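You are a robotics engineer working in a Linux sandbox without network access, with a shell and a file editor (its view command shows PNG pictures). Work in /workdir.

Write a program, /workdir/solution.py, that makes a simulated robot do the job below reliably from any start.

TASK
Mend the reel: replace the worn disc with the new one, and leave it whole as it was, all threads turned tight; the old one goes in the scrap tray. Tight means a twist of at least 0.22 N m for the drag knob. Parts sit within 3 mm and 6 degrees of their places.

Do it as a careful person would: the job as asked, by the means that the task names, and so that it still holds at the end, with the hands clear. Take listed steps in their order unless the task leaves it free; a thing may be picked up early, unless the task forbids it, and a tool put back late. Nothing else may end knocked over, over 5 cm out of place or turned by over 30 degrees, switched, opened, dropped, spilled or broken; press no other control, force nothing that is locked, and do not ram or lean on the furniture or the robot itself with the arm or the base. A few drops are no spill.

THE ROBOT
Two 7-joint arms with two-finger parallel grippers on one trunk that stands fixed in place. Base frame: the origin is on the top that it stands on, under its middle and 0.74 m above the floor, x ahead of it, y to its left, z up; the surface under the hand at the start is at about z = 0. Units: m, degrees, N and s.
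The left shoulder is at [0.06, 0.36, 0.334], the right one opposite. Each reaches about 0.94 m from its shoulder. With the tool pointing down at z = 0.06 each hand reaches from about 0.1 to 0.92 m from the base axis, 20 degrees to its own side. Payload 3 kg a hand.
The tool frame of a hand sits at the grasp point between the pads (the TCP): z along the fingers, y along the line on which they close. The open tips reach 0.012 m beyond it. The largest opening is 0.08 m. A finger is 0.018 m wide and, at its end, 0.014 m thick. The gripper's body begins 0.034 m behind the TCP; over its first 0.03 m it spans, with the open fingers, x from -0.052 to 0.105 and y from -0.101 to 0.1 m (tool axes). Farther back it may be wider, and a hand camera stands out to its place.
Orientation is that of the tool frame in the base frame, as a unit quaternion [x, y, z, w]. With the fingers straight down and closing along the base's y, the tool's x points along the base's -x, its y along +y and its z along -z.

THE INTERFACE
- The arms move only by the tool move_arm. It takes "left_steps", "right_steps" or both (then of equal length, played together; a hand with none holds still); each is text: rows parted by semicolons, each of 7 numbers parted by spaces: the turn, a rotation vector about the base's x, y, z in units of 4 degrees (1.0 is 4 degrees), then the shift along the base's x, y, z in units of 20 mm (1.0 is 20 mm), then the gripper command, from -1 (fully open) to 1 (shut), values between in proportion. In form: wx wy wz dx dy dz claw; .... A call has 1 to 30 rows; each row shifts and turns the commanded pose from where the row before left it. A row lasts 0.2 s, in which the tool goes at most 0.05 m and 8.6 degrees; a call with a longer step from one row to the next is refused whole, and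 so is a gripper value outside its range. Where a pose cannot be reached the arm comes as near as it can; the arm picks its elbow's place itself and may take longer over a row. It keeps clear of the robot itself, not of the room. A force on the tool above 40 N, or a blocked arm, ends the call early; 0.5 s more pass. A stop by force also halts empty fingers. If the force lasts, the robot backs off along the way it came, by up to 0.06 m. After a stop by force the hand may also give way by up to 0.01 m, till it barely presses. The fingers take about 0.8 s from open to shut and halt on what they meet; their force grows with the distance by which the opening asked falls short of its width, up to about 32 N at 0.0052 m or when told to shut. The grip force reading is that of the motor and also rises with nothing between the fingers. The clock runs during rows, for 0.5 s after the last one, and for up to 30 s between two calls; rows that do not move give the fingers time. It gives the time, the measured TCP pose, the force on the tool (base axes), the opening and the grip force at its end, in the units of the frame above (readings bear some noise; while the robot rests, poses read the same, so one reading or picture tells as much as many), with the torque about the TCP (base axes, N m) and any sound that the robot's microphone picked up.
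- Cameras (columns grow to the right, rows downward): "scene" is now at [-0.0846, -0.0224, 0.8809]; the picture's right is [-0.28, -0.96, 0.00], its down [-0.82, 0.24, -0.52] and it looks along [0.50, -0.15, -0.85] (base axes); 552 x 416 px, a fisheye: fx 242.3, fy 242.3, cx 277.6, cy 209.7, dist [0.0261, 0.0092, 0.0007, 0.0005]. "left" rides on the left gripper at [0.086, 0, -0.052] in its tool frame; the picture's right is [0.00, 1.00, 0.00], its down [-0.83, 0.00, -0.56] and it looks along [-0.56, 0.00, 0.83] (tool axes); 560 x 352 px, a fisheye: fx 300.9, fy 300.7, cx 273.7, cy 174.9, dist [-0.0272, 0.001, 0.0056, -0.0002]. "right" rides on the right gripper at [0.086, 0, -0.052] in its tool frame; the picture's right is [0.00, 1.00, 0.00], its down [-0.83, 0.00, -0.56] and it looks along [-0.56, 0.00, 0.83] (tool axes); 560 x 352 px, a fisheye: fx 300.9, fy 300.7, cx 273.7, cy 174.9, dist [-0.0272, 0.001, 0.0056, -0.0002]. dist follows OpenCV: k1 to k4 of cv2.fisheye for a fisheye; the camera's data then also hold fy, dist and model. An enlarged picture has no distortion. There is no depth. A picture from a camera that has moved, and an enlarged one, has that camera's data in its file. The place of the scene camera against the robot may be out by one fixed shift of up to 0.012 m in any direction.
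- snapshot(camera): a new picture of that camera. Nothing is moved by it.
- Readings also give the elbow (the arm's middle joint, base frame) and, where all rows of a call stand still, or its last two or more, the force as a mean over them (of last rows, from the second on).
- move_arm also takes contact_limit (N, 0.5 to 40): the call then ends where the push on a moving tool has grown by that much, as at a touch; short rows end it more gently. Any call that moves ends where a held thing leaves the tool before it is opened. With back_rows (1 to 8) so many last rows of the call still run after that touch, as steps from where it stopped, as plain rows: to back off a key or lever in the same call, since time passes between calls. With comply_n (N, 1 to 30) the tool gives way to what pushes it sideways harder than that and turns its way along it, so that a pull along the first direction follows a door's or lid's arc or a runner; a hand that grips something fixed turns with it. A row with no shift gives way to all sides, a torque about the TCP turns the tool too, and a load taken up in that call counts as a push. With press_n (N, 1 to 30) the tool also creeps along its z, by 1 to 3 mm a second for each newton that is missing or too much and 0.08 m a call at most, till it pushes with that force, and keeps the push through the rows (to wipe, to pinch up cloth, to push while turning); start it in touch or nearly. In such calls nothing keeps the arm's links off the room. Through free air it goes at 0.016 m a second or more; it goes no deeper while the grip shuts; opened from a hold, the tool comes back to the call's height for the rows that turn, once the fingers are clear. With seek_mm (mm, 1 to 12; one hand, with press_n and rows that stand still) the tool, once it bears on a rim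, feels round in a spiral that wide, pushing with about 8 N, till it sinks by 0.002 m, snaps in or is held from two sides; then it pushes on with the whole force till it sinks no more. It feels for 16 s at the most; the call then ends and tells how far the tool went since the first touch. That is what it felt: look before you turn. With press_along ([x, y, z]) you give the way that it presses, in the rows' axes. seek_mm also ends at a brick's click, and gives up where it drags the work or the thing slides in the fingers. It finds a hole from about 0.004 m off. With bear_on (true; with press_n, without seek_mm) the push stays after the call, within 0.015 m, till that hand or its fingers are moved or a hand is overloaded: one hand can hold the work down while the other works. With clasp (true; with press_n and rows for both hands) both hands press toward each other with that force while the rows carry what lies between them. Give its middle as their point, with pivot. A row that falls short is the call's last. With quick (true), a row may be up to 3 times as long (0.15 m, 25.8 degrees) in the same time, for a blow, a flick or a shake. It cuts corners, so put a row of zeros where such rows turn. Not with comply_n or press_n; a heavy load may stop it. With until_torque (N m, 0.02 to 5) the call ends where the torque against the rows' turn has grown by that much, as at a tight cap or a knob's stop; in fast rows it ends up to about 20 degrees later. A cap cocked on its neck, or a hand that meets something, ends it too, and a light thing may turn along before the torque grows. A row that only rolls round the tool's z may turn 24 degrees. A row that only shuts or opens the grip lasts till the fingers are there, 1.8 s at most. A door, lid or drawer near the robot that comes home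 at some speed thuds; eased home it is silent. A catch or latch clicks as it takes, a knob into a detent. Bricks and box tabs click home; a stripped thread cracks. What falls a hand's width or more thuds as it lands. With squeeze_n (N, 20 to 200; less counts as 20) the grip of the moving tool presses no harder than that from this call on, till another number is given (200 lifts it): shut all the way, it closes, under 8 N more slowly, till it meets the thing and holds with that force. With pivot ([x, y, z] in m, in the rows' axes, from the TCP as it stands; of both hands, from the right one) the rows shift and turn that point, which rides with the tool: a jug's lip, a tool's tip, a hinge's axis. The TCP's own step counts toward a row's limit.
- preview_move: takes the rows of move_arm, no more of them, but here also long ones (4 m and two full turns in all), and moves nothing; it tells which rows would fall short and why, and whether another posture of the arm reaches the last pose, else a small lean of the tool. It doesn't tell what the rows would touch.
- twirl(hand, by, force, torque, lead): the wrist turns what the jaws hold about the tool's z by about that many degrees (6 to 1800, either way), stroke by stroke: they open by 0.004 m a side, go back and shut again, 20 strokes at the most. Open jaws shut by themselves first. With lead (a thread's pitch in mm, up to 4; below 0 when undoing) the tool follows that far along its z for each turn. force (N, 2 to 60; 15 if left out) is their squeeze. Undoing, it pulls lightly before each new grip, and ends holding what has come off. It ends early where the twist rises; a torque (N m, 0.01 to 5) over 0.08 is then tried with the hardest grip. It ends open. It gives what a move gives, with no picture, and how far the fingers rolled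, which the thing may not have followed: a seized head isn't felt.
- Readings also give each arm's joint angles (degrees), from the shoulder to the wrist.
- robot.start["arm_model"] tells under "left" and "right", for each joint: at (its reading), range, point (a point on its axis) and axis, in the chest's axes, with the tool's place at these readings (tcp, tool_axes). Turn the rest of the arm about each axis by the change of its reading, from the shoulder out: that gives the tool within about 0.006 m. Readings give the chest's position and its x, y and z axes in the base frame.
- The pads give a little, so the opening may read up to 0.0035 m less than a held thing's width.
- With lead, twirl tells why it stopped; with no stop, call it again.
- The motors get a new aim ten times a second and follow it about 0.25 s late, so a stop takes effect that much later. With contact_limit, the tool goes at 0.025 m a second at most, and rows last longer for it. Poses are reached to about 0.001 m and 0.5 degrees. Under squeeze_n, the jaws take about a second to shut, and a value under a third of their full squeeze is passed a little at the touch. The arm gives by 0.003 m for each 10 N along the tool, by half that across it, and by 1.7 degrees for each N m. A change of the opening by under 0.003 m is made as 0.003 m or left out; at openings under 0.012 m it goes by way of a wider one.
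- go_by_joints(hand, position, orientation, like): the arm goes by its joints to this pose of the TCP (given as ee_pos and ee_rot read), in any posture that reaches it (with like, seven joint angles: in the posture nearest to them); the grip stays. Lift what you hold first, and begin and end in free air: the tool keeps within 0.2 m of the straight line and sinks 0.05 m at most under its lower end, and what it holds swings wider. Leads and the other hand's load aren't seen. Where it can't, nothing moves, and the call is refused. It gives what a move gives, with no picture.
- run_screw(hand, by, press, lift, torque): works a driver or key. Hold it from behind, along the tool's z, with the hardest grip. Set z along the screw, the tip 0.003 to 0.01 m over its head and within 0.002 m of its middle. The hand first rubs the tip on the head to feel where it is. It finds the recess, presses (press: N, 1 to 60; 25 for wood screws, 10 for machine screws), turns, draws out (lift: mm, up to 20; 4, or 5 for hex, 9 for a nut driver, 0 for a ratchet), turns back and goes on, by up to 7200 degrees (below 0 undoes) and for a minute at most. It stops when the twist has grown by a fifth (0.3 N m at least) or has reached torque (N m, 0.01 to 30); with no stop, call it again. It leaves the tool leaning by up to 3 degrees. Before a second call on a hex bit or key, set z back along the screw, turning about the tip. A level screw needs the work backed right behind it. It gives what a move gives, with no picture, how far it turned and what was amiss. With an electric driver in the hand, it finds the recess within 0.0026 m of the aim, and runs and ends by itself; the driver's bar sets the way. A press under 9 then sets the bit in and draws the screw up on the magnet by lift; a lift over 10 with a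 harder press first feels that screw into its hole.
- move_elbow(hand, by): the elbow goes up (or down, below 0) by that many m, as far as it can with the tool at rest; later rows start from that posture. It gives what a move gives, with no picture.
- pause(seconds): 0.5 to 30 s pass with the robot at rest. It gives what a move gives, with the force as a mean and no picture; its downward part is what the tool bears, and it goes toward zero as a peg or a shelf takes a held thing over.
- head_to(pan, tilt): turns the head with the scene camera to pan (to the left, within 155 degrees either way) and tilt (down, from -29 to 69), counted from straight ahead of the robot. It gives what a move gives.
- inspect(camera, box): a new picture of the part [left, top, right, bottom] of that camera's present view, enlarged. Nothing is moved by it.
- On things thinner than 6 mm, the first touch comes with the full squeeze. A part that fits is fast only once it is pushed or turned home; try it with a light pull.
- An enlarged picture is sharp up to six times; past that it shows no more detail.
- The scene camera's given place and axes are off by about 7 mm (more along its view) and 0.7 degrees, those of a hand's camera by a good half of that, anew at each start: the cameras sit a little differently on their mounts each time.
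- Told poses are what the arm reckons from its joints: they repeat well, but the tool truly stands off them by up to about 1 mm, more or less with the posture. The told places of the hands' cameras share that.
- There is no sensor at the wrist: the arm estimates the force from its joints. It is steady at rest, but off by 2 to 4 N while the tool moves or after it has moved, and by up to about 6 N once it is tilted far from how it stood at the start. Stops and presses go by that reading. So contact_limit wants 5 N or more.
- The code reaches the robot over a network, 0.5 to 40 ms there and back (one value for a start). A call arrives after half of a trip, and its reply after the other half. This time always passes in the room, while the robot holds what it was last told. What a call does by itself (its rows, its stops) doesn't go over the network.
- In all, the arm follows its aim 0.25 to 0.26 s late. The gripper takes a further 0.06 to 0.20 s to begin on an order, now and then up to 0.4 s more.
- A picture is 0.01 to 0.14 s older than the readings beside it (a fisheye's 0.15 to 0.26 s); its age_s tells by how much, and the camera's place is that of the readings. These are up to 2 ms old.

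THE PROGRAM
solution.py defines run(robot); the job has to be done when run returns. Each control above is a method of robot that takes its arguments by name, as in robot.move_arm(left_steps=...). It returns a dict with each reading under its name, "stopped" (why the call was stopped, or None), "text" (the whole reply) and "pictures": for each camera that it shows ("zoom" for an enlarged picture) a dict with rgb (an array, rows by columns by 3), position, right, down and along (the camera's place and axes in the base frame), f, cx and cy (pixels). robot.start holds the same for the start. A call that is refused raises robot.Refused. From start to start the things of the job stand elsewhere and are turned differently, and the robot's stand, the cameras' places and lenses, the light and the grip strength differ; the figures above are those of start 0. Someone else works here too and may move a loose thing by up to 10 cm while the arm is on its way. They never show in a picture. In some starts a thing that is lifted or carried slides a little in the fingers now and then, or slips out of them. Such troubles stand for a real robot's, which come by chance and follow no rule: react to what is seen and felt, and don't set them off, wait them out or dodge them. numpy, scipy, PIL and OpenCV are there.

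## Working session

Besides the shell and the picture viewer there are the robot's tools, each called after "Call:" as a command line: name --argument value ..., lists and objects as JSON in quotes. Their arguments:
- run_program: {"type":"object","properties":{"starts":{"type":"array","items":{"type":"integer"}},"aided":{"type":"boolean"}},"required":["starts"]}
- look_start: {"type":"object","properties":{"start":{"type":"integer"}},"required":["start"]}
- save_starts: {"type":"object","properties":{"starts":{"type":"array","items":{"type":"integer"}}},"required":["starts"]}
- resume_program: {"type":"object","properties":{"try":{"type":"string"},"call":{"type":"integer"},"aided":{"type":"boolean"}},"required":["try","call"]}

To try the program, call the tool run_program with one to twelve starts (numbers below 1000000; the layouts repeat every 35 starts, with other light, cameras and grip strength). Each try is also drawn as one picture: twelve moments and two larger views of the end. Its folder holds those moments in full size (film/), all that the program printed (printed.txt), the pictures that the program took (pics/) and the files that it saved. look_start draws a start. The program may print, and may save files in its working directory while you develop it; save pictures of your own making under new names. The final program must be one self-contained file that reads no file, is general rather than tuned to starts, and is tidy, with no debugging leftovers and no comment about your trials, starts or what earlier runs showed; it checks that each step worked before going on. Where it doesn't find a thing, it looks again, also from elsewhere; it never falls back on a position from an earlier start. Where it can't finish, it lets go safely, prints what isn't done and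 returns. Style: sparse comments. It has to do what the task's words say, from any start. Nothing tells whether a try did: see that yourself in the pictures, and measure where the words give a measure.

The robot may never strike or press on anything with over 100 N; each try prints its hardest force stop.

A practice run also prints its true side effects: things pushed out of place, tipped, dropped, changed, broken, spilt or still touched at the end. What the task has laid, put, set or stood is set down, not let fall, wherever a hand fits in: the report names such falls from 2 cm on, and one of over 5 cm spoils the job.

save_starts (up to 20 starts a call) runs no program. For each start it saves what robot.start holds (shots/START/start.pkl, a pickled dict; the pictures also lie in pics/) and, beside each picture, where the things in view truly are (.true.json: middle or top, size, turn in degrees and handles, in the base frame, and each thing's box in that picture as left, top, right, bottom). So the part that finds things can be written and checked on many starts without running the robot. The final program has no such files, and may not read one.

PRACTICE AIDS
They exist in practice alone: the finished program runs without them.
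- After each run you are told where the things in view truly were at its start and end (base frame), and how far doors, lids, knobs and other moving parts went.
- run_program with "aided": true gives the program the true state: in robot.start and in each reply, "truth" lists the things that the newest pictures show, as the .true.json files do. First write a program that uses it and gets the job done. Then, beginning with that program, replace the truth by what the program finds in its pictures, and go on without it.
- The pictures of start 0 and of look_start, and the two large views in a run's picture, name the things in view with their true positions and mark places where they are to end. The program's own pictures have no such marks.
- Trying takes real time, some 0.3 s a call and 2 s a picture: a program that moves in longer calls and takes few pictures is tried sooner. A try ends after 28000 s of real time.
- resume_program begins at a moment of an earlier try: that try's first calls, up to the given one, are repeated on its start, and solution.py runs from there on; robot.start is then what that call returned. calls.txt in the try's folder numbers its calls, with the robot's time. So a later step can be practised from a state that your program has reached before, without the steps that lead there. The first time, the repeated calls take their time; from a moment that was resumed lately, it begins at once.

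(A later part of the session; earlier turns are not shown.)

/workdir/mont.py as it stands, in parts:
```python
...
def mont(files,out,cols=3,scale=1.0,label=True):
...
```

```bash
cd /workdir && cat src/arm.py src/plan.py
```

```text
class Arm:
    def __init__(self, robot, name, readings):
        self.robot, self.name, self.readings = robot, name, readings
        self.chain = Chain(robot.start["arm_model"][name], np.array(readings["chest position"]))
        self.claw = -1.0
        self.held = None
        self.aim, self.aim_tool = self.read("ee_pos"), self.tool
        x, y = SHOULDER[name]
        self.foot = [block(x, y, 0.33, radius=0.06), block(x - 0.04, y, 0.14, (0.04, 0), radius=0.075)]

    def read(self, key):
        return np.array(self.readings[f"{self.name}_{key}"], float)

    @property
    def joints(self):
        return np.radians(self.read("joint angles"))

    @property
    def tool(self):
        return Rotation.from_quat(self.read("ee_rot")).as_matrix()

    @property
    def pose(self):
        """The commanded pose, from which all rows count."""
        x = self.aim_tool[:, 0]
        return np.r_[self.aim, np.degrees([np.arctan2(x[1], x[0]), np.arcsin(x[2])])]

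    @property
    def height(self):
        return self.read("ee_pos")[2]

    def steps(self, poses):
        poses = np.array(poses)
        tools = np.concatenate([[self.aim_tool], attitude(poses[:, 3], poses[:, 4])])
        turns = Rotation.from_matrix(tools[1:] @ tools[:-1].transpose(0, 2, 1)).as_rotvec(degrees=True)
        return np.c_[turns, np.diff([self.aim, *poses[:, :3]], axis=0)]

    def rows(self, steps):
        rows = np.c_[np.array(steps) / [4, 4, 4, 0.02, 0.02, 0.02], np.full(len(steps), self.claw)]
        return {f"{self.name}_steps": "; ".join(" ".join(f"{v:.4f}" for v in row) for row in rows)}

    def play(self, steps, **options):
        """Runs the steps (turn in degrees, shift in metres); tells whether all of them ran."""
        for i in range(0, len(steps), 30):
            self.readings.update(self.robot.move_arm(**self.rows(steps[i:i + 30]), **options))
            if self.readings["stopped"] or "out of reach" in self.readings["text"]:
                self.aim, self.aim_tool = self.read("ee_pos"), self.tool
                return False
        for step in np.array(steps):
            self.aim, self.aim_tool = self.aim + step[3:], rotation(np.radians(step[:3])) @ self.aim_tool
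        return True

    def can_follow(self, path):
        try:
            return "short" not in self.robot.preview_move(**self.rows(self.steps(legs(path, 3))))["text"]
        except self.robot.Refused:
            return False

    def follow(self, path, step=0.03, **options):
        poses = []
        for a, b in zip(path, path[1:]):
            length, turn = np.linalg.norm(b[:3] - a[:3]), np.linalg.norm(b[3:] - a[3:])
            if length or turn or not poses:
                poses += [*np.linspace(a, b, int(max(length / step, turn / 7.5)) + 2)[1:], b]
        done = self.play(self.steps(poses), **options)
        if not options:
            self.aim = (self.aim + self.read("ee_pos")) / 2
        return done

    def take_posture(self, pose, joints):
        tool = attitude(*pose[3:])
        try:
            self.readings.update(self.robot.go_by_joints(
                hand=self.name, position=pose[:3].tolist(), orientation=Rotation.from_matrix(tool).as_quat().tolist(),
                like=np.degrees(joints).tolist()))
        except self.robot.Refused:
            return False
        self.aim, self.aim_tool = self.read("ee_pos"), self.tool
        return not self.readings["stopped"]

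    def roll(self, angle, rate=24, **options):
        """Turns about the upright tool's axis and follows the thread."""
        count = int(abs(angle) / rate) + 1
        return self.play(np.tile([0, 0, angle, 0, 0, angle / 360 * PITCH], (count, 1)) / count, **options)

    def swing(self, pose, angle):
        """Turns the open hand by about that angle, to a pose nearby."""
        angle += wrap(pose[3] - self.pose[3] - angle)
        count = int(abs(angle) / 24) + 1
        self.play([*self.steps([pose - [0, 0, 0, angle, 0]]), *[[0, 0, angle / count, 0, 0, 0]] * count])
        self.aim = (self.aim + self.read("ee_pos")) / 2

    def move(self, pose, step=0.02, **options):
        here, pose = self.pose, np.array(pose, float)
        pose[3] = here[3] + wrap(pose[3] - here[3])
        return self.follow([here, pose], step, **options)

    def lower(self, pose, step=0.004, limit=8):
        here = self.pose
        pose = np.r_[pose[:3], here[3] + wrap(pose[3] - here[3]), pose[4]]
        return self.follow([here, raised(pose, 0.8 * (here[2] - pose[2])), pose], step, contact_limit=limit)

    def open(self, width):
        self.claw = 1 - 2 * min(width, 0.08) / 0.08
        self.play(np.zeros((2, 6)))
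        self.held = None

    def shut(self, squeeze=30):
        self.claw = 1.0
        self.play(np.zeros((3, 6)), squeeze_n=squeeze)

    def grips(self, part):
        return abs(self.read("opening") - part.width) < 0.003

    def check_hold(self):
        if self.held and not self.grips(self.held):
            raise Dropped(f"the {self.held.name} left the fingers")

    def loaded(self, hand):
        return np.r_[hand, load_balls(self.held, self.pose[4])] if self.held else hand


class Bench:
    """What stands where, and clear ways between it."""

    def __init__(self, arms):
        self.arms = arms
        self.reel = self.leaflet = self.tray = self.bare = None
        self.stack = [WORN, SPOOL, CRANK, COLLAR, KNOB]
        self.loose = {}
        self.random = np.random.default_rng(0)
        self.mast = [block(0, 0, 1, radius=0.03), block(0, 0, 0.05, radius=0.05)]

    def blocks(self, without=()):
        found = [footprint(part, place) for part, place in self.loose.items() if part not in without]
        x, y, yaw = self.reel
        found += [block(x, y, 0.02, (0.075, 0.085), yaw), block(*local(self.reel, 0.066), 0.056, (0.009, 0.04), yaw),
                  block(*local(self.reel, -0.057), 0.062, (0, 0.016), yaw, 0.003)]
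        if "spindle" not in without:
            found += [block(x, y, 0.033, radius=0.057), block(x, y, SPINDLE_TIP, radius=0.005)]
            found += [block(x, y, p.seat + p.height, radius=p.radius + CRANK_ARM * (p is CRANK)) for p in self.stack]
        if self.leaflet is not None:
            for share in np.arange(10) / 10:
                front = LEAFLET_RUN * share
                found.append(block(*local(self.leaflet, (front + LEAFLET_DEPTH) / 2), LEAFLET_TOP * (share + 0.1),
                                   ((LEAFLET_DEPTH - front) / 2, LEAFLET_HALF + 0.005), self.leaflet[2]))
        if self.tray is not None:
            a, b = np.array(TRAY_HALF) - 0.002
            for s in (-1, 1):
                found.append(block(*local(self.tray, s * a), TRAY_RIM, (0, b), self.tray[2], 0.002))
                found.append(block(*local(self.tray, 0, s * b), TRAY_RIM, (a, 0), self.tray[2], 0.002))
        return found

    def gaps(self, arm, postures, hand, blocks):
        """Clearances of the arm from the things around, and from the robot itself."""
        other = next(a for a in self.arms if a is not arm)
        balls = arm.chain.balls(postures, hand)
        links = balls[..., UPPER_ARM:LINKS, :]
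        room = np.minimum(gap_to_blocks(links, self.blocks()), (links[..., 2] - links[..., 3]).min(-1)) - 0.01
        room = np.minimum(room, gap_to_blocks(balls[..., LINKS:, :], blocks))
        own = np.min([gap_to_blocks(balls, self.mast + other.foot),
                      gap_between(balls, other.chain.balls(other.joints, hand_balls(0.08))),
                      gap_to_blocks(balls[..., WRIST - 2:, :], arm.foot) - 0.02,
                      gap_between(balls[..., WRIST:, :], balls[..., :UPPER_ARM, :]) - 0.02], 0)
        return room, own

    def strain(self, arm, postures, miss, hand, blocks):
        """A cost for each row of postures; infinite where the arm can't take them up."""
        room, own = (g.min(1) for g in self.gaps(arm, postures, hand, blocks))
        slack = np.minimum(postures - arm.chain.low, arm.chain.high - postures).min((1, 2))
        elbow = np.minimum(postures[..., 3] - 0.6, 2.85 - postures[..., 3]).min(1)
        costs = crowding(room, own) + sum(np.exp(-v / 0.12) for v in (slack, elbow, postures[..., 5].min(1)))
        return np.where((miss.max(1) < 0.002) & (room > 0) & (own > -0.015), costs, np.inf)

    def rank(self, arm, goals, costs, hand, blocks):
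        """The goals that the arm can take up, best first, with posture and strain; a goal is a row of poses."""
        solid = self.mast + [b for a in self.arms for b in a.foot]
        balls = carried(hand, goals[..., :3], attitude(goals[..., 3], goals[..., 4]))
        room, own = gap_to_blocks(balls, blocks).min(1), gap_to_blocks(balls, solid).min(1)
        keep = [i for i in np.argsort(costs + crowding(room, own)) if room[i] > 0 and own[i] > 0][:120]
        if not keep:
            return []
        keep, back, swivel = (a.ravel() for a in np.meshgrid(keep, [0, 360], [-0.7, -0.35, 0, 0.35, 0.7]))
        goals, costs = goals[keep], costs[keep]
        _, _, tcp, tool = arm.chain.forward(EASY_POSTURE)
        start = np.r_[tcp, np.degrees(np.arctan2(tool[1, 0], tool[0, 0])), 0]
        goals[..., 3] += (start[3] + (goals[:, 0, 3] - start[3]) % 360 - back - goals[:, 0, 3])[:, None]
        first = arm.chain.follow(EASY_POSTURE, np.linspace(start, goals[:, 0], 6, axis=1), swivel)[0][:, -1]
        postures, miss = arm.chain.follow(first, legs(goals, 5))
        strain, fit = np.full(len(goals), np.inf), miss.max(1) < 0.002
        strain[fit] = self.strain(arm, postures[fit], miss[fit], hand, blocks)
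        costs = costs + strain + 0.2 * np.abs(swivel) + np.abs(first - arm.joints)[:, 6] / 25
        best = []
        while len(best) < 8 and costs.min() < np.inf:
            i = costs.argmin()
            best.append((goals[i], first[i], strain[i]))
            costs[np.abs(first - first[i]).max(1) < 0.3] = np.inf
        return best

    def stopovers(self, a, b, count):
        """Points to pass between two poses: over the line between them, and scattered over the bench."""
        floor = max(a[2], b[2])
        points = self.random.uniform([0.14, -0.5, floor], [0.55, 0.4, max(floor, 0.42)], (count, 3))
        line = [(*(a + s * (b - a))[:2], max(floor, z)) for s in (0, 0.5, 1) for z in (0, 0.12, 0.19, 0.26, 0.38)]
        points[:len(line)] = line
        return points

    def hazard(self, arm, postures, miss, hand, margin=0.012):
        """A cost for each passage through a row of postures; its ends may be closer to things than its middle."""
        room, own = self.gaps(arm, postures, arm.loaded(hand), self.blocks())
        tcp = arm.chain.forward(postures)[2]
        needed = np.full(room.shape, margin)
        for end in (0, -1):
            away = np.linalg.norm(tcp - tcp[:, [end]], axis=-1)
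            needed = np.minimum(needed, room[:, [end]] - 0.002 + 0.05 * away)
        clear = (miss.max(1) < 0.003) & (room > needed).all(1) & (own.min(1) > np.minimum(-0.018, own[:, 0] - 0.003))
        length = np.linalg.norm(np.diff(tcp, axis=1), axis=-1).sum(1) + (np.diff(postures[..., :6], axis=1) ** 2).sum((1, 2)) / 2
        return np.where(clear, length + crowding(room.min(1) - 0.01, own.min(1)), np.inf)

    def way(self, arm, goal, posture, hand, blocks, most):
        """A clear path for rows from the present posture to the goal, or None."""
        here = arm.pose
        tools = arm.chain.forward(np.linspace(arm.joints, posture, 20))[3]
        turn = wrap(np.diff(np.degrees(np.arctan2(tools[:, 1, 0], tools[:, 0, 0])))).sum()
        goal = goal + [0, 0, 0, 360 * np.round((here[3] + turn - goal[0, 3]) / 360), 0]
        paths = []
        for point in self.stopovers(here, goal[0], 50):
            for share, rise in ((0.5, (1, 1)), (0, (1, 1)), (0, self.random.random(2))):
                up, over = (raised(p, r * (point[2] - p[2])) for p, r in zip((here, goal[0]), rise))
                turns = [np.r_[point, (here + s * (goal[0] - here))[3:]] for s in (share, 1 - share)]
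                paths.append([here, up, *turns, over, *goal])
        paths = np.array(paths)
        postures, miss = arm.chain.follow(arm.joints, legs(paths, 12))
        costs = self.strain(arm, postures[:, 60::2], miss[:, 60:], hand, blocks)
        costs += self.hazard(arm, postures[:, :61], miss, hand)
        for i in np.argsort(costs)[:6]:
            if costs[i] < most and arm.can_follow(paths[i]):
                return paths[i, :6]

    def change_posture(self, arm, goal, posture, hand):
        """Goes by rows into free air, and there by the joints to a posture from which rows lead to the one wanted."""
        points, ends = self.stopovers(arm.pose, goal[0], 120), []
        for pose, joints in ((arm.pose, arm.joints), (goal[0], posture)):
            paths = np.array([[pose, raised(pose, rise * (p[2] - pose[2])), [*p, pose[3], lean * pose[4]]]
                              for p in points for rise, lean in ((1, 1), self.random.random(2))])
            postures, miss = arm.chain.follow(joints, legs(paths, 12))
            last = postures[:, -1]
            room, own = self.gaps(arm, last, arm.loaded(hand), self.blocks())
            slack = np.minimum(last - arm.chain.low, arm.chain.high - last).min(1)
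            costs = self.hazard(arm, postures, miss, hand) + crowding(room - 0.04, own - 0.02)
            costs[(room < 0.04) | (own < 0.01) | (slack < 0.1)] = np.inf
            order = np.argsort(costs)[:np.isfinite(costs).sum()]
            ends.append([(costs[i], paths[i], last[i]) for i in np.r_[order[:8], order[8:80:6]]])
        pairs = [(a, b) for a in ends[0] for b in ends[1]]
        if not pairs:
            return None
        swings = np.array([np.linspace(a[2], b[2], 25) for a, b in pairs])
        room, own = (g.min(1) for g in self.gaps(arm, swings, arm.loaded(hand), self.blocks()))
        costs = np.array([a[0] + b[0] + np.linalg.norm(a[1][2, :3] - b[1][2, :3]) for a, b in pairs])
        costs += crowding(room - 0.05, own - 0.01)
        for i in [i for i in np.argsort(costs) if room[i] > 0.035 and own[i] > 0][:10]:
            (_, out, _), (_, back, joints) = pairs[i]
            if arm.can_follow(out):
                if arm.follow(out) and arm.take_posture(back[-1], joints):
                    return back[::-1] if arm.can_follow(np.r_[back[::-1], goal[1:]]) else None
                break

    def reach(self, arm, goals, opening, costs=0, without=()):
        """Takes the arm to the first pose of the best goal, and gives that goal."""
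        hand, blocks = hand_balls(opening), self.blocks(without)
        goals, costs = np.array(goals, float), np.zeros(len(goals)) + costs
        for goal, posture, strain in self.rank(arm, goals, costs, hand, blocks) if len(goals) else []:
            way = self.way(arm, goal, posture, hand, blocks, strain + 1.5)
            if way is None:
                way = self.change_posture(arm, goal, posture, hand)
                arm.check_hold()
            if way is None:
                way = self.way(arm, goal, posture, hand, blocks, np.inf)
            arrived = way is not None and arm.follow(way)
            arm.check_hold()
            if arrived and np.linalg.norm(arm.read("ee_pos") - goal[0, :3]) < 0.005:
                return goal
        raise OutOfReach(f"the {arm.name} arm finds no clear way")

    def free_spots(self, part, taker):
        """Places on the bare bench where that arm can take a part up again, and a cost for each."""
        robot = self.mast + [b for a in self.arms for b in a.foot]
        others = self.blocks([part]) + robot + [block(*self.tray[:2], TRAY_RIM, TRAY_HALF, self.tray[2], 0.005)]
        others += [block(*self.loose[d][:2], 0, radius=0.045) for d in (NEW, WORN) if d in self.loose and d is not part]
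        places = np.array([[x, y, yaw] for x, y in self.bare for yaw in np.arange(0, 360, 45) + self.reel[2]])
        ends = np.stack([local(places.T, s * CRANK_ARM * (part is CRANK)).T for s in (-1, 0, 1)], 1)
        gap = np.min([flat_gap(ends, b).min(1) for b in others], 0) - part.radius
        reach = np.linalg.norm(places[:, :2] - SHOULDER[taker.name], axis=1)
        costs = np.linalg.norm(places[:, :2] - self.reel[:2], axis=1) + np.exp(-gap / 0.015)
        costs += np.exp((0.33 - reach) / 0.04) + np.exp((reach - 0.78) / 0.04)
        costs += np.exp(1 - np.min([flat_gap(places, b) for b in robot], 0) / 0.06)
        keep = np.flatnonzero((gap > 0.012) & (reach > 0.32) & (reach < 0.78))
        return places[keep], costs[keep] + 0.05 * self.random.random(len(keep))


def crowding(room, own):
    return np.exp(-room / 0.012) + np.exp(-own / 0.015)


def footprint(part, place):
    return block(*place[:2], part.height, (CRANK_ARM * (part is CRANK), 0), place[2], part.radius)


def load_balls(part, lean):
    """Spheres round the foot of a held part, in tool axes."""
    angles = np.arange(12) * np.pi / 6
    rim = (part.radius - 0.008) * np.c_[np.cos(angles), np.sin(angles)]
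    inner = np.c_[np.linspace(-1, 1, 7), np.zeros(7)] * (CRANK_ARM if part is CRANK else part.radius / 2)
    flat = np.r_[rim, rim / 2, inner]
    return np.c_[np.c_[flat, np.full(len(flat), 0.008 - part.grip)] @ attitude(0, lean), np.full(len(flat), 0.012)]
```

```bash
cd /workdir && cat dev.py aided.py fake.py ft.sh
```

```text
import time as _time
class Log:
    def __init__(s,robot):
        s.r=robot; s.start=robot.start; s.Refused=robot.Refused; s.f=open('log.txt','w'); s.n=0; s.last=robot.start; s.T={}; s.seen={}
        if 'arm_model' not in s.start: s.start['arm_model']=ARM_MODEL
        s.note_truth(robot.start)
    def note(s,*a):
        s.f.write('>> '+' '.join(str(np.round(x,4).tolist()) if isinstance(x,(np.ndarray,float,np.floating)) else str(x) for x in a)+'\n'); s.f.flush()
    def note_truth(s,r):
        out=[]
        for t in r.get('truth') or []:
            s.T[t['name']]=t; d=f"{t['name']} {t.get('centre',t.get('top'))} y{t['yaw']} t{t.get('tilt')}"
            if s.seen.get(t['name'])!=d: out.append(d); s.seen[t['name']]=d
        if out: s.f.write('      TRUTH '+'; '.join(out)+'\n')
    def __getattr__(s,name):
        fn=getattr(s.r,name)
        def call(**k):
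            s.n+=1
            try: r=fn(**k)
            except s.Refused as e:
                s.f.write(f'#{s.n} {name} {str(k)[:200]} REFUSED {e}\n'); s.f.flush(); raise
            h=k.get('hand') or ('right' if 'right_steps' in k else 'left')
            kk=' '.join(f'{b.count(";")+1}r' if a.endswith('_steps') else f'{a}={b}' for a,b in k.items())
            if h+'_ee_pos' in r:
                s.last=r; M=Rotation.from_quat(r[h+'_ee_rot']).as_matrix()
                e=np.degrees([np.arctan2(M[1,0],M[0,0]),np.arcsin(M[2,0]),np.arcsin(M[2,1])])
                extra=[l for l in r['text'].split('\n') if not l.startswith(('time_s','left_','right_','chest','head pan')) and 'joints allow' not in l]
                s.f.write(f"#{s.n} {name[:5]} {h[0]} {kk} t{r['time_s']} {r[h+'_ee_pos']} [{e[0]:.1f} {e[1]:.1f} {e[2]:.1f}] F{r[h+'_ft_force']} Tz{r[h+'_ft_torque'][2]} o{r[h+'_opening']} g{r[h+'_gripper_force']} {' | '.join(extra)[:260]}\n".replace(', ',' '))
            else:
                s.f.write(f"#{s.n} {name} {kk} {r['text'][:200] if name=='preview_move' else ''}\n")
            s.note_truth(r)
            for c,p in (r.get('pictures') or {}).items():
                import pickle
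                pickle.dump(dict(pic={**p,'rgb':cv2.imencode('.png',p['rgb'])[1]},truth=r.get('truth'),camera=k.get('camera'),tag=getattr(Log,'tag',''),last={a:b for a,b in s.last.items() if a.startswith(('left_','right_'))}),open(f'p{s.n:04d}.pkl','wb'))
            s.f.flush()
            return r
        return call
ARM_MODEL={'left': {'at': [22.03, 14.46, 4.6, 104.49, -1.36, 61.12, 27.06], 'range': [[-164.0, 164.0], [-99.0, 99.0], [-164.0, 164.0], [6.0, 174.0], [-164.0, 164.0], [-33.0, 179.0], [-209.0, 119.0]], 'point': [[0.06, 0.36, 0.0], [0.06, 0.36, 0.0], [0.1332, 0.3304, 0.306], [0.2045, 0.2944, 0.2855], [0.5401, 0.1247, 0.1721], [0.5401, 0.1247, 0.1721], [0.6184, 0.0846, 0.065]], 'axis': [[0.0, 0.0, -1.0], [0.375, 0.927, 0.0], [-0.2316, 0.0937, -0.9683], [0.4459, 0.8949, -0.02], [-0.7792, 0.399, 0.4834], [0.4562, 0.8899, 0.0007], [0.0001, -0.0008, 1.0]], 'slides': [False, False, False, False, False, False, False], 'tcp': [0.6183, 0.0847, -0.035], 'tool_axes': [[-1.0, 0.0014, 0.0001], [0.0014, 1.0, 0.0008], [-0.0001, 0.0008, -1.0]]}, 'right': {'at': [2.94, -28.69, -0.79, 142.36, -0.52, 66.32, 2.53], 'range': [[-164.0, 164.0], [-99.0, 99.0], [-164.0, 164.0], [6.0, 174.0], [-164.0, 164.0], [-33.0, 179.0], [-209.0, 119.0]], 'point': [[0.06, -0.36, 0.0], [0.06, -0.36, 0.0], [-0.0915, -0.3678, 0.2772], [-0.0192, -0.3652, 0.3168], [0.3653, -0.3496, 0.2382], [0.3653, -0.3496, 0.2382], [0.4533, -0.346, 0.1313]], 'axis': [[0.0, 0.0, 1.0], [-0.0512, 0.9987, 0.0], [-0.4795, -0.0246, 0.8772], [-0.0391, 0.9992, 0.0066], [0.9151, 0.0385, -0.4014], [-0.0428, 0.9991, -0.0017], [0.0004, -0.0017, -1.0]], 'slides': [False, False, False, False, False, False, False], 'tcp': [0.4533, -0.3462, 0.0313], 'tool_axes': [[-1.0, 0.0014, -0.0004], [0.0014, 1.0, -0.0017], [0.0004, -0.0017, -1.0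]]}}
NAMES={KNOB:'drag knob',COLLAR:'brass collar',CRANK:'reel crank',SPOOL:'line spool',WORN:'worn disc',NEW:'new disc'}
AHEAD=0.004
def grasp(part,xy,foot,yaw,lean=None):
    lean=part.lean if lean is None else lean
    return np.r_[local([*xy[:2],yaw],-AHEAD*(lean>0)),foot+part.grip,yaw,lean]
class Job:
    def __init__(s,robot):
        s.robot=robot; rd=dict(robot.start)
        s.left,s.right=Arm(robot,'left',rd),Arm(robot,'right',rd)
        s.bench=Bench([s.left,s.right]); s.note=robot.note
    def pic(s,cam,box,tag):
        Log.tag=tag
        return s.robot.inspect(camera=cam,box=box) if box else s.robot.snapshot(camera=cam)
    def true(s,name):
        t=s.robot.T[name]; return np.array([*t.get('centre',t.get('top'))[:2],t['yaw']])
    def rest(s,arm):
        if np.linalg.norm(arm.pose[:3]-REST[arm.name])>0.02:
            s.bench.reach(arm,[[[*REST[arm.name],y,0]] for y in (150,180,210)],0.08)
    def survey(s):
        B=s.bench
        s.left.readings.update(s.robot.head_to(pan=-15,tilt=69))
        s.pic('scene',None,'scene'); s.pic('scene',[153,85,403,335],'overview0')
        B.reel=s.true('line spool')+[0,0,90]; l=s.true('leaflet')+[0,0,90]; B.leaflet=np.r_[local(l,-0.0965),l[2]]
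        B.tray=s.true('scrap'); B.loose[NEW]=s.true('new disc')
        B.bare=np.array([(x,y) for x in np.arange(0.04,0.55,0.02) for y in np.arange(-0.4,0.36,0.02)])
        s.rest(s.right)
        r=s.pic('scene',[153,85,403,335],'overview')
        s.pic('scene',[223,155,333,265],'reel')
    def inhand(s,arm,part,tag):
        s.pic(arm.name,[154,112,394,352],tag+' '+part.name)
        t=s.robot.T[NAMES[part]]; p=np.r_[arm.read('ee_pos'),arm.pose[3:]]; d=np.array(t['centre'])-p[:3]
        s.note('inhand',tag,part.name,np.round(local([0,0,-p[3]],*d[:2])*1000,1),'foot',round((t['foot_top_z'][0]-p[2]+part.grip)*1000,1),'tilt',t['tilt'],'yaw',round(wrap(t['yaw']-p[3])),'err',np.round((p[:3]-arm.aim)*1000,1))
    def hold(s,arm,part):
        arm.shut()
        if not arm.grips(part): raise Trouble('no grip '+part.name)
        arm.held=part
    def unscrew(s):
        L,B=s.left,s.bench; x,y,a=B.reel; z=KNOB.seat+KNOB.grip
        k=s.true('drag knob')[2]
        L.open(0.056)
        g=B.reach(L,[[[x,y,0.16,w+240,0],[x,y,0.16,w,0],[x,y,z,w,0],[x,y,z,w+240,0]] for w in k+np.arange(0,360,60)],0.056,without=['spindle'])
        w=g[1,3]
        for dw,zz in ((240,0.16),(120,0.19),(0,0.15)):
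            L.move([x,y,zz,w+dw,0]); s.pic('left',[144,40,404,300],'calib')
        L.lower(g[2])
        for i in range(16):
            L.shut(25)
            if not L.grips(KNOB): raise Trouble('knob grip')
            p0=L.read('ee_pos'); L.roll(239.9); p1=L.read('ee_pos')
            M=rotation([0,0,np.radians(240)])[:2,:2]; s.note('pivot',(np.linalg.solve(np.eye(2)-M,p1[:2]-M@p0[:2])-[x,y])*1000)
            L.play([[0,0,0,0,0,0.002]]*2)
            if L.height>p1[2]+0.0025 and L.move([*L.pose[:2],SPINDLE_TIP+0.02+KNOB.grip,L.pose[3],0],0.004,contact_limit=10): break
            L.open(0.054); L.swing(raised(g[2],(i+1)*PITCH*2/3),-240)
        else: raise Trouble('knob stays')
        s.note('strokes',i+1)
        L.held=KNOB; B.stack.pop()
    def yaws(s,part):
        a=s.bench.reel[2]
        if part is CRANK: return s.crank+np.array([0,180]),0
        if part.lean: 
            d=np.array([90,100,110,120]); return np.r_[a+d,a-d],0
        return a+np.arange(0,360,30),0
    def over_reel(s,part):
        B=s.bench; yaws,costs=s.yaws(part)
        return B.reach(s.left,[[grasp(part,B.reel,SPINDLE_TIP+0.022,w),grasp(part,B.reel,part.seat,w)] for w in yaws],part.width+0.008,costs,['spindle'])
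    def take_off(s,part):
        L,B=s.left,s.bench
        L.open(part.width+(0.007 if part.lean else 0.012))
        g=s.over_reel(part)
        s.pic('left',[144,60,404,320],'stack '+part.name)
        s.note('lower',L.lower(g[1]))
        s.hold(L,part); s.inhand(L,part,'gripped')
        if not L.move(g[0],0.005,contact_limit=15): s.inhand(L,part,'stuck'); raise Trouble('lift')
        B.stack.pop()
    def set_down(s,arm,part,goal):
        arm.move(raised(goal,0.01),contact_limit=8)
        s.inhand(arm,part,'carried')
        arm.move(raised(goal,-0.004),0.001,contact_limit=5)
        s.note('down',part.name,(arm.height-goal[2])*1000)
        arm.open(part.width+0.008); arm.move(raised(arm.pose,0.06),0.01)
    def spots(s,part,lean=None,taker=None):
        B=s.bench; places,costs=B.free_spots(part,taker or s.left)
        return np.array([[grasp(part,p,0.06,p[2],lean),grasp(part,p,0,p[2],lean)] for p in places]),costs
    def allot(s):
        B=s.bench
        for part in (SPOOL,CRANK,KNOB,COLLAR):
            for goal,_,_ in B.rank(s.left,*s.spots(part),hand_balls(part.width+0.016),B.blocks())[:1]:
                B.loose[part]=goal[1,[0,1,3]]
        s.note('allot',[(p.name,v.round(3).tolist()) for p,v in B.loose.items()])
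    def park(s,arm,part,taker=None):
        B=s.bench; s.inhand(arm,part,'lifted'); B.loose.pop(part,None)
        goals,costs=s.spots(part,round(arm.pose[4]/5)*5,taker)
        g=B.reach(arm,goals,part.width+0.016,costs)
        s.set_down(arm,part,g[1]); B.loose[part]=g[1][[0,1,3]]
        s.pic(arm.name,[134,35,414,315],'table '+part.name)
    def fetch(s,part):
        L,R=s.left,s.right
        try: return s.pick(L,part)
        except OutOfReach: pass
        s.note('RELAY',part.name)
        try: s.pick(L,part,(0,20,35)); s.park(L,part)
        except OutOfReach:
            s.note('RELAY right'); s.rest(L); s.pick(R,part,(0,20,35)); s.park(R,part); s.rest(R)
        s.pick(L,part)
    def pick(s,arm,part,leans=None):
        B=s.bench; arm.open(part.width+0.014)
        for _ in range(4):
            p=B.loose[part]
            yaws=p[2]+np.arange(0,360,180 if part is CRANK else 60 if part is KNOB else 15)
            g=B.reach(arm,[[grasp(part,p,0.06,w,l),grasp(part,p,0,w,l)] for w in yaws for l in leans or [part.lean]],part.width+0.014,without=[part])
            s.pic(arm.name,[134,35,414,315],'table '+part.name)
            B.loose[part]=s.true(NAMES[part])
            if np.linalg.norm(B.loose[part][:2]-p[:2])>0.005: s.note('MOVED',p,B.loose[part]); continue
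            w=g[1,3]+(wrap(B.loose[part][2]-g[1,3],180 if part is CRANK else 60) if part in (CRANK,KNOB) else 0)
            s.note('lower',arm.lower(grasp(part,B.loose[part],0,w,g[1,4])))
            arm.shut()
            if arm.grips(part): break
            arm.open(part.width+0.014); arm.move(g[0]); s.pic(arm.name,None,'lost '+part.name); B.loose[part]=s.true(NAMES[part])
        else: raise Trouble('pick')
        arm.held=part; del B.loose[part]; s.inhand(arm,part,'gripped')
        arm.move(raised(arm.pose,0.06),0.01); s.inhand(arm,part,'lifted')
    def fit(s,part,g=None):
        L,B=s.left,s.bench
        if g is None: g=s.over_reel(part)
        s.inhand(L,part,'carried')
        L.lower(raised(g[1],SPINDLE_TIP+0.003-part.seat))
        for _ in range(4):
            L.move(raised(g[1],-0.004),0.003,contact_limit=7)
            s.note('fit',part.name,np.round((L.read('ee_pos')-g[1,:3])*1000,1))
            if L.height<g[1,2]+0.002: break
            L.play([[0]*6]*8,press_n=8,press_along=[0,0,-1]); L.aim=L.read('ee_pos')
        else: s.inhand(L,part,'jam'); raise Trouble('jam')
        s.inhand(L,part,'seated')
        L.open(part.width+0.007); L.move(g[0],0.01); B.stack.append(part)
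        s.pic('left',[144,60,404,320],'stack '+part.name)
    def scrap(s,arm):
        B=s.bench
        for _ in range(2):
            spots=[(local(B.tray,u,v),np.hypot(u,v)) for u in (-0.015,0,0.015) for v in (-0.008,0,0.008)]
            g=B.reach(arm,[[grasp(WORN,p,0.06,w,round(arm.pose[4]/5)*5),grasp(WORN,p,TRAY_FLOOR,w,round(arm.pose[4]/5)*5)] for p,_ in spots for w in range(0,360,10)],WORN.width+0.007,np.repeat([c*5 for _,c in spots],36))
            s.pic(arm.name,None,'tray'); t=s.true('scrap'); moved=np.linalg.norm(t[:2]-B.tray[:2])>0.003; B.tray=t
            if not moved: break
        s.set_down(arm,WORN,g[1]); s.pic(arm.name,None,'in tray')
    def run(s):
        L,R,B=s.left,s.right,s.bench
        s.survey(); s.crank=s.true('reel crank')[2]
        s.allot(); s.unscrew(); s.park(L,KNOB)
        for part in (COLLAR,CRANK,SPOOL): s.take_off(part); s.park(L,part)
        s.note('STAGE worn'); s.take_off(WORN); s.inhand(L,WORN,'lifted')
        try: s.scrap(L)
        except OutOfReach:
            s.note('RELAY worn'); s.park(L,WORN,R); s.rest(L); s.pick(R,WORN,[0,35]); s.scrap(R); s.rest(R)
        s.fetch(NEW)
        s.fit(NEW); s.rest_of_job()
    def rest_of_job(s):
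        L,R,B=s.left,s.right,s.bench
        for part in (SPOOL,CRANK,COLLAR): s.fetch(part); s.fit(part)
        s.fetch(KNOB)
        x,y,a=B.reel; z=KNOB.seat+KNOB.grip
        g=B.reach(L,[[[x,y,0.15,w+240,0],[x,y,z,w+240,0],[x,y,z,w,0]] for w in np.arange(0,360,30)],0.056,without=['spindle'])
        s.inhand(L,KNOB,'carried')
        L.lower(raised(g[1],0.012))
        s.note('STAGE screw')
        L.move(g[1],0.001,contact_limit=5); s.inhand(L,KNOB,'seated')
        L.move(np.r_[x,y,L.height-0.001,g[1,3:]])
        for i in range(11):
            ok=L.roll(-239.9,24 if i<8 else 8,until_torque=0.3)
            if not ok: break
            L.open(0.054); L.swing(raised(g[1],0.0055-i*PITCH*2/3),240); L.shut(25)
        L.play([[0]*6]*3); L.open(0.054); L.play([[0]*6]*3)
        L.move(raised(L.pose,0.05)); s.pic('left',[144,40,404,300],'done')
def run(robot):
    R=Log(robot)
    try: Job(R).run()
    except Trouble as e: print('TROUBLE',R.n,e); R.note('TROUBLE',e)
# kinematic stand-in for the robot, to test the planning offline
import pickle, json, sys, time, os, numpy as np
from scipy.spatial.transform import Rotation
sys.path.insert(0,'/workdir')
import solution as S
LAY=list(json.load(open('/workdir/layouts.json')).values()) if isinstance(json.load(open('/workdir/layouts.json')),dict) else json.load(open('/workdir/layouts.json'))
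SOLID=[S.block(0,0,1,radius=0.05)]+[S.block(0.02,y,1,(0.04,0),radius=0.075) for y in (-.36,.36)]
def shuffle(T,seed):
    rng=np.random.default_rng(seed); reel=np.array(LAY[rng.integers(20)]['reel'])
    def pick(k):
        l=LAY[rng.integers(20)]; d=S.local([0,0,-l['reel'][2]],*(np.array(l[k][:2])-l['reel'][:2]))+rng.normal(0,0.008,2)
        return np.r_[S.local(reel,*d),l[k][2]-l['reel'][2]+reel[2]]
    while True:
        d,t,l=pick('disc'),pick('tray'),pick('leaf'); lb=S.block(*l[:2],1,(0.21,0.0965),l[2])
        if min(S.flat_gap(d,b) for b in SOLID+[lb])>0.055 and min(S.flat_gap(t,b) for b in SOLID+[lb])>0.07 and d[0]>0.02 and t[0]>0: break
    for k,v in (('new disc',d),('scrap',t),('leaflet',l),('line spool',reel),('reel crank',reel),('drag knob',reel)):
        T[k]=dict(name=k,centre=[*v[:2],0],yaw=v[2])
class Fake:
    class Refused(Exception): pass
    def __init__(s,n):
        seed=int(n); n=seed%20
        s.start=pickle.load(open(f'/workdir/shots/{n}/start.pkl','rb')); T={}
        for c in ['scene','left','right']:
            for o in json.load(open(f'/workdir/shots/{n}/pics/000_{c}.true.json'))['things']: T.setdefault(o['name'],o)
        if seed>=20: shuffle(T,seed)
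        s.start['truth']=list(T.values()); s.st={k:v for k,v in s.start.items() if k not in('pictures','truth')}; s.st['text']=''
        s.C={h:S.Chain(s.start['arm_model'][h],np.array(s.start['chest position'])) for h in ('left','right')}
    def sim(s,k):
        h='left' if 'left_steps' in k else 'right'
        rows=np.array([[float(v) for v in r.split()] for r in k[h+'_steps'].split(';')])
        p=np.array(s.st[h+'_ee_pos']); R=Rotation.from_quat(s.st[h+'_ee_rot']); P=[]
        for r in rows:
            n=int(max(np.linalg.norm(r[:3])/2,np.linalg.norm(r[3:6])/1))+1
            for i in range(n):
                p=p+r[3:6]*0.02/n; R=Rotation.from_rotvec(r[:3]*4/n,degrees=True)*R; x=R.as_matrix()[:,0]
                P.append([*p,np.degrees(np.arctan2(x[1],x[0])),np.degrees(np.arcsin(x[2]))])
        Q,m=s.C[h].follow(np.radians(s.st[h+'_joint angles']),np.array(P)[None])
        return h,p,R,Q[0,-1],m.max(),rows
    def move_arm(s,**k):
        h,p,R,q,m,rows=s.sim(k)
        assert len(rows)<=30 and np.linalg.norm(rows[:,3:6],axis=1).max()<2.5
        s.st.update({h+'_ee_pos':p.round(4).tolist(),h+'_ee_rot':R.as_quat().tolist(),h+'_joint angles':np.degrees(q).tolist()}); s.st['time_s']+=0.2*len(rows)+0.5
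        return dict(s.st)
    def preview_move(s,**k):
        r=s.sim(k); assert len(r[5])<=30
        return {'text':'every row is in reach' if r[4]<0.004 else 'short'}
    def go_by_joints(s,hand,position,orientation,like):
        s.st.update({hand+'_ee_pos':np.round(position,4).tolist(),hand+'_ee_rot':orientation,hand+'_joint angles':like}); s.st['time_s']+=3; s.nj+=1
        return dict(s.st)
    nj=0
    def head_to(s,**k): return dict(s.st)
    def inspect(s,**k): return {'text':''}
    snapshot=inspect

def draw(B,f):
    import cv2
    X,Y=np.meshgrid(np.arange(0.62,-0.12,-0.002),np.arange(0.45,-0.52,-0.002),indexing='ij'); P=np.stack([X,Y],-1)
    im=np.full(X.shape+(3,),230,np.uint8)
    for b in sorted(B.blocks()+B.mast+[b for a in B.arms for b in a.foot],key=lambda b:b[2]):
        im[S.flat_gap(P,b)<=0.001]=(200-min(b[2],0.3)*600,100,min(b[2],0.3)*800)
    for a in B.arms:
        for b in a.chain.balls(a.joints,S.hand_balls(0.04)): cv2.circle(im,(int((0.45-b[1])/0.002),int((0.62-b[0])/0.002)),int(b[3]/0.002),(170,170,170),1)
    cv2.imwrite(f,im)
def debug_plan():
    p0=S.Bench.reach
    def plan(s,arm,goals,opening,costs=0,without=()):
        try: return p0(s,arm,goals,opening,costs,without)
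        except S.OutOfReach:
            import traceback
            r=s.rank(arm,np.array(goals,float),np.zeros(len(goals))+costs,S.hand_balls(opening),s.blocks(without)) if len(goals) else []
            print('   fail',arm.name,[f.name for f in traceback.extract_stack()][2:-1],arm.held and arm.held.name,[getattr(w,'name',w) for w in without],'goals',len(goals),'ranked',len(r),arm.pose.round(3).tolist(),r[0][0][0].round(3).tolist() if r else '')
            raise
    S.Bench.reach=plan
if __name__=='__main__':
    S.Arm.grips=lambda s,p:True
    S.Job.inhand=lambda *a:None
    t0=S.Job.true; debug_plan()
    S.Job.true=lambda s,n: next((v for p,v in s.bench.loose.items() if S.NAMES[p]==n),None) if any(S.NAMES[p]==n for p in s.bench.loose) else t0(s,n)
    pk=S.Job.pick
    def pick(s,arm,part,*a_):
        B=s.bench
        if rng.random()<0.25 and part not in moved:
            for _ in range(50):
                a=rng.random()*7; p=B.loose[part][:2]+rng.uniform(0.04,0.1)*np.array([np.cos(a),np.sin(a)])
                if min(S.flat_gap(p,b) for b in B.blocks([part])+SOLID+[S.block(*B.tray[:2],1,S.TRAY_HALF,B.tray[2])])>part.radius+0.02+0.04*(part is S.CRANK):
                    B.loose[part][:2]=p; moved.append(part); break
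        return pk(s,arm,part,*a_)
    S.Job.pick=pick
    for n in sys.argv[1:]:
        rng=np.random.default_rng(int(n)); moved=[]
        os.makedirs(f'/workdir/tmp/f{n}',exist_ok=True); os.chdir(f'/workdir/tmp/f{n}')
        t=time.time(); F=Fake(n); J=S.Job(S.Log(F)); e='ok'
        try: J.run()
        except S.Trouble as x: e=x
        draw(J.bench,'end.png')
        print(n,e,round(time.time()-t),round(F.st['time_s']),'gbj',F.nj,[l.strip() for l in open('log.txt') if 'RELAY' in l],flush=True)
export OMP_NUM_THREADS=1 OPENBLAS_NUM_THREADS=1
(python3 fake.py $(seq $1 2 $2) > tmp/a.txt 2>&1 &  python3 fake.py $(seq $(($1+1)) 2 $2) > tmp/b.txt 2>&1; wait); cat tmp/a.txt tmp/b.txt | grep -v 'ok.*\[\]' | sed "s/'rest_of_job', //; s/'pick', 'pick'/pick/"; tail -1 tmp/a.txt
```

```bash
cd /workdir && cat vlib.py pk.py mont.py && nproc && free -g && ls runs && python3 -c "import cv2,scipy,numpy;print(cv2.__version__,scipy.__version__,numpy.__version__)"; python3 pk.py 012 '' 6 0.5
```

```text
import json, numpy as np, cv2
from PIL import Image
from scipy.spatial.transform import Rotation as Rot
def load(f):
    f=f.replace('.png','')
    d=json.load(open(f+'.json'))
    for k in ('position','right','down','along'): d[k]=np.array(d[k])
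    d['rgb']=np.array(Image.open(f+'.png').convert('RGB'))
    return d
def proj(d,P):
    c=(np.asarray(P,float)-d['position'])@np.array([d['right'],d['down'],d['along']]).T
    if d.get('model')=='fisheye':
        r=np.hypot(c[...,0],c[...,1])+1e-12; t=np.arctan2(r,c[...,2]); k=d['dist']
        s=t*(1+k[0]*t**2+k[1]*t**4+k[2]*t**6+k[3]*t**8)/r
    else: s=1/c[...,2]
    return np.stack([d['cx']+d['f']*s*c[...,0],d['cy']+d.get('fy',d['f'])*s*c[...,1]],-1)
def ray(d,uv):
    uv=np.asarray(uv,float)
    v=(uv[...,0:1]-d['cx'])/d['f']*d['right']+(uv[...,1:2]-d['cy'])/d['f']*d['down']+d['along']
    return v/np.linalg.norm(v,axis=-1,keepdims=True)
def plane(d,uv,z):
    v=ray(d,uv); return d['position']+v*(z-d['position'][2])/v[...,2:3]
from scipy.optimize import least_squares
def fixed(d,m):
    A=np.array([d['right'],d['down'],d['along']]).T
    B=A@Rot.from_rotvec(m[3:6]).as_matrix()
    return dict(d,position=d['position']+A@m[:3],right=B[:,0],down=B[:,1],along=B[:,2])
def ortho(d,c,z,half,res):
    n=int(round(half/res)); a=np.arange(-n,n+1)*res
    X,Y=np.meshgrid(c[0]+a,c[1]-a)
    uv=proj(d,np.stack([X,Y,X*0+z],-1)).astype(np.float32)
    return cv2.remap(d['rgb'],uv[...,0],uv[...,1],cv2.INTER_LINEAR),X,Y
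def dots(d,c,z):
    res=0.00025
    im,X,Y=ortho(d,c,z,0.056,res); f=cv2.GaussianBlur(im.astype(np.float32),(0,0),1)
    y=(np.minimum(f[...,0],f[...,1])-f[...,2])/(f.max(-1)+15)
    m=((y>0.2)&(f[...,1]>0.82*f[...,0])).astype(np.uint8)
    n,l,st,ce=cv2.connectedComponentsWithStats(m)
    out=[]
    for i in range(1,n):
        r=np.sqrt(st[i,4]/np.pi)*res
        if 0.0045<r<0.0075:
            P=np.stack([X[l==i],Y[l==i]],1); e=np.sqrt(np.linalg.eigvalsh(np.cov(P.T)))*2
            if e[0]>0.96*r and e[1]<1.04*r: out.append((proj(d,[*P.mean(0),z]),P.mean(0),r))
    return out
def tri(views):
    A=np.zeros((3,3));b=np.zeros(3)
    for d,uv in views:
        v=ray(d,uv);M=np.eye(3)-np.outer(v,v);A+=M;b+=M@d['position']
    return np.linalg.solve(A,b)
import pickle,glob,cv2,sys,numpy as np
def load(f):
    d=pickle.load(open(f,'rb')); d['pic']['rgb']=cv2.imdecode(d['pic']['rgb'],1); d['file']=f
    d['T']={t['name']:t for t in d.get('truth') or []}
    return d
def pics(run,tag=''):
    for f in sorted(glob.glob(f'/workdir/runs/{run}*/p*.pkl')):
        d=load(f)
        if d['tag'].startswith(tag): yield d
def label(d,im=None):
    im=(d['pic']['rgb'] if im is None else im).copy(); cv2.putText(im,d['file'].split('/')[-2][:3]+' '+d['file'][-8:-4]+' '+d['tag'],(4,24),0,0.8,(255,0,255),2); return im
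if __name__=='__main__':
    from mont import mont
    mont([label(d) for d in pics(sys.argv[1],sys.argv[2])][:30],'tmp/m.png',int(sys.argv[3]),float(sys.argv[4]))
import sys
from PIL import Image, ImageDraw
def mont(files,out,cols=3,scale=1.0,label=True):
    ims=[Image.open(f).convert('RGB') if isinstance(f,str) else Image.fromarray(f) for f in files]
    ims=[i.resize((int(i.width*scale),int(i.height*scale)),Image.LANCZOS) for i in ims]
    w=max(i.width for i in ims);h=max(i.height for i in ims)
    rows=(len(ims)+cols-1)//cols
    M=Image.new('RGB',(w*cols,h*rows))
    for k,i in enumerate(ims):
        M.paste(i,(w*(k%cols),h*(k//cols)))
        if label and isinstance(files[k],str):
            ImageDraw.Draw(M).text((w*(k%cols)+3,h*(k//cols)+3),files[k].replace('runs/','').replace('pics/','').replace('.png',''),fill=(255,255,0))
    M.save(out)
if __name__=='__main__':
    mont(sys.argv[4:],sys.argv[1],int(sys.argv[2]),float(sys.argv[3]))
2
               total        used        free      shared  buff/cache   available
Mem:               3           0           2           0           0           2
Swap:              0           0           0
002_start0
003_start6
004_start6
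005_start6
006_start6
007_start6
008_start1
009_start1
010_start1
011_start1
012_start1
013_start1
014_start1
015_start1
016_start0
016_start17
016_start4
016_start7
4.12.0 1.16.1 2.3.5
```

View /workdir/tmp/m.png

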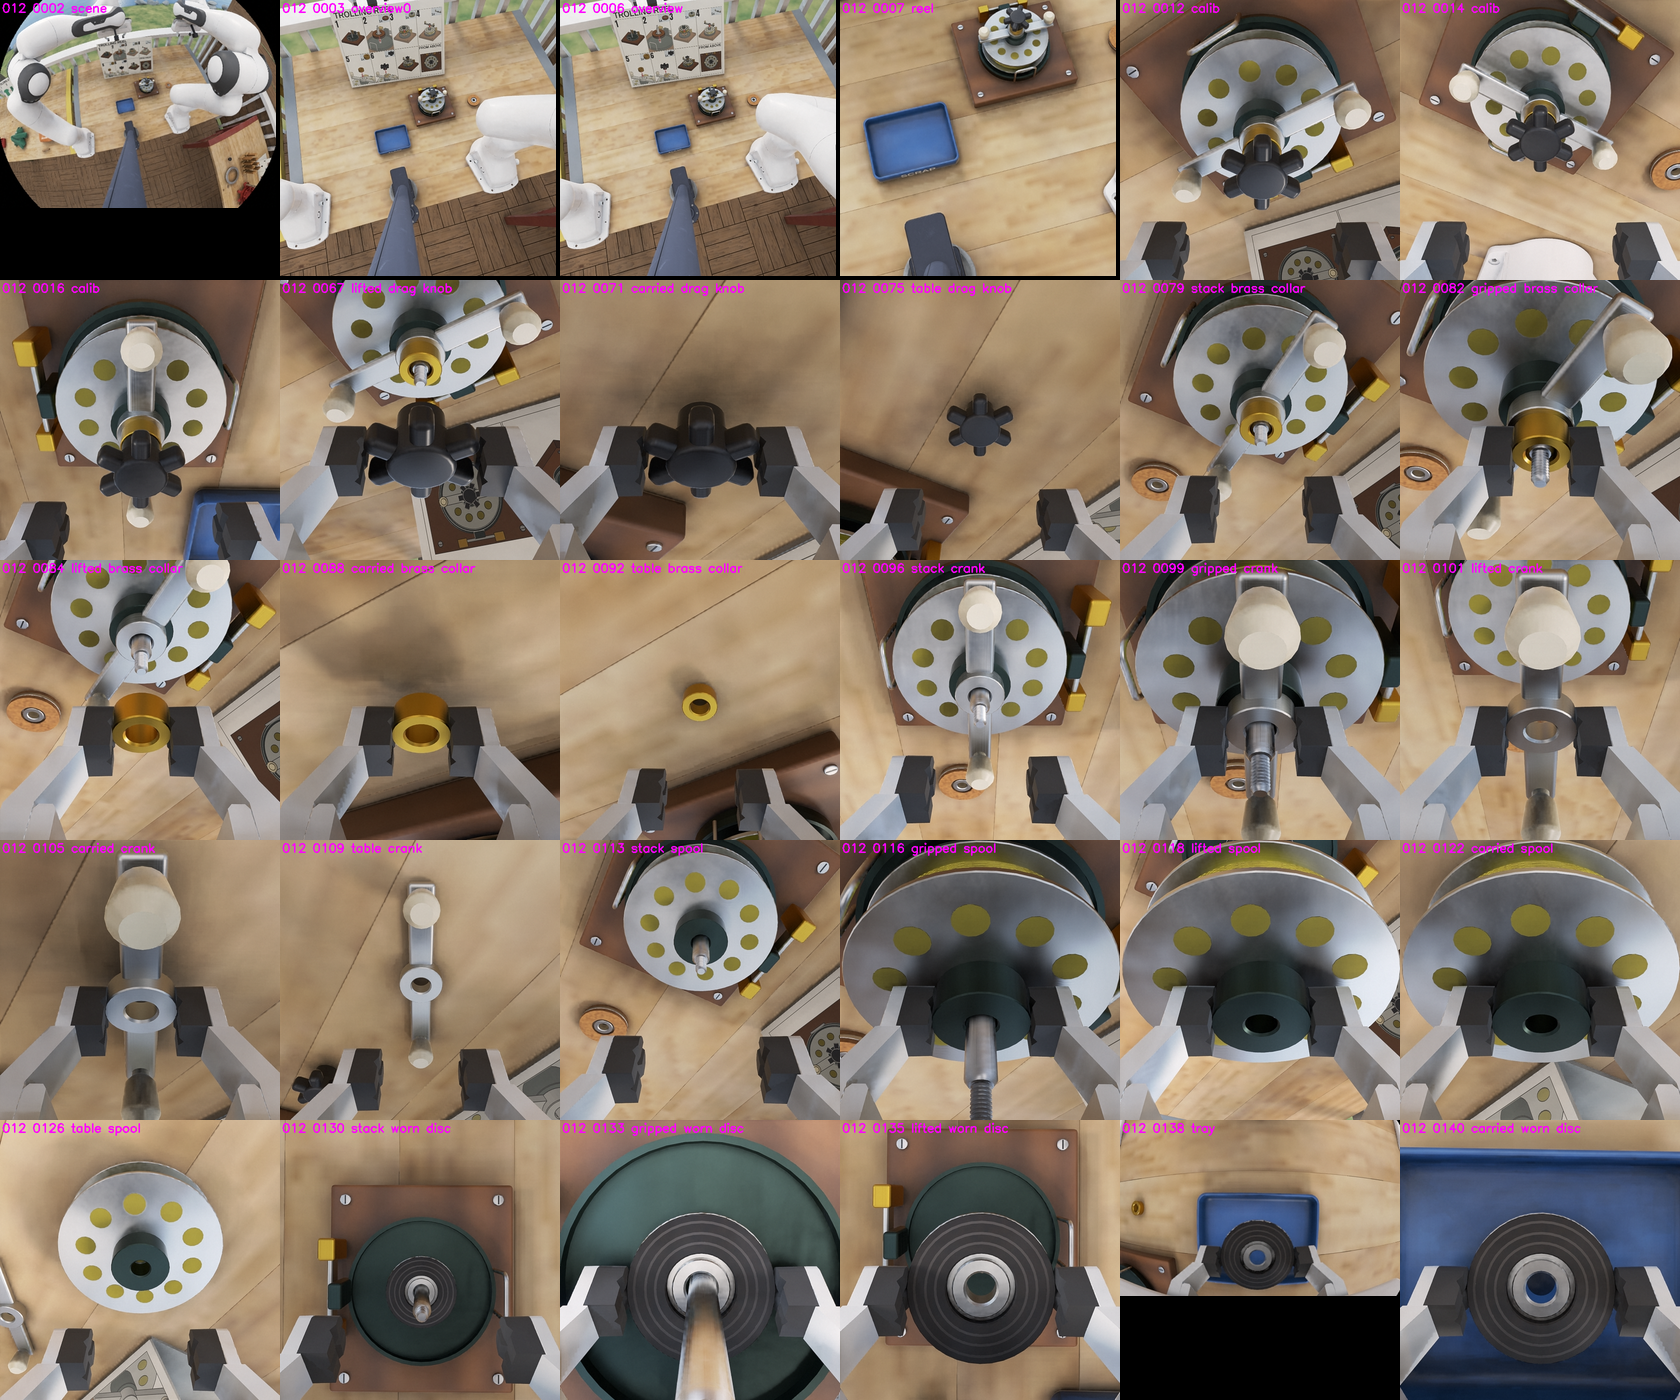

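```bash
cd /workdir && ls runs/002_start0 runs/002_start0/pics runs/003_start6/pics | head -50; python3 - <<'E'
from mont import mont
mont([f'shots/{n}/pics/000_scene.png' for n in range(20)],'tmp/m.png',4,0.8,False)
E
```

```text
runs/002_start0:
calls.txt
film
film.png
pics
printed.txt
solution.py

runs/002_start0/pics:
000_left.json
000_left.png
000_right.json
000_right.png
000_scene.json
000_scene.png
001_zoom.json
001_zoom.png
002_zoom.json
002_zoom.png
003_zoom.json
003_zoom.png
004_zoom.json
004_zoom.png
005_zoom.json
005_zoom.png
006_zoom.json
006_zoom.png

runs/003_start6/pics:
000_left.json
000_left.png
000_right.json
000_right.png
000_scene.json
000_scene.png
002_scene.json
002_scene.png
003_zoom.json
003_zoom.png
012_left.json
012_left.png
013_zoom.json
013_zoom.png
017_left.json
017_left.png
018_zoom.json
018_zoom.png
021_left.json
021_left.png
022_zoom.json
```

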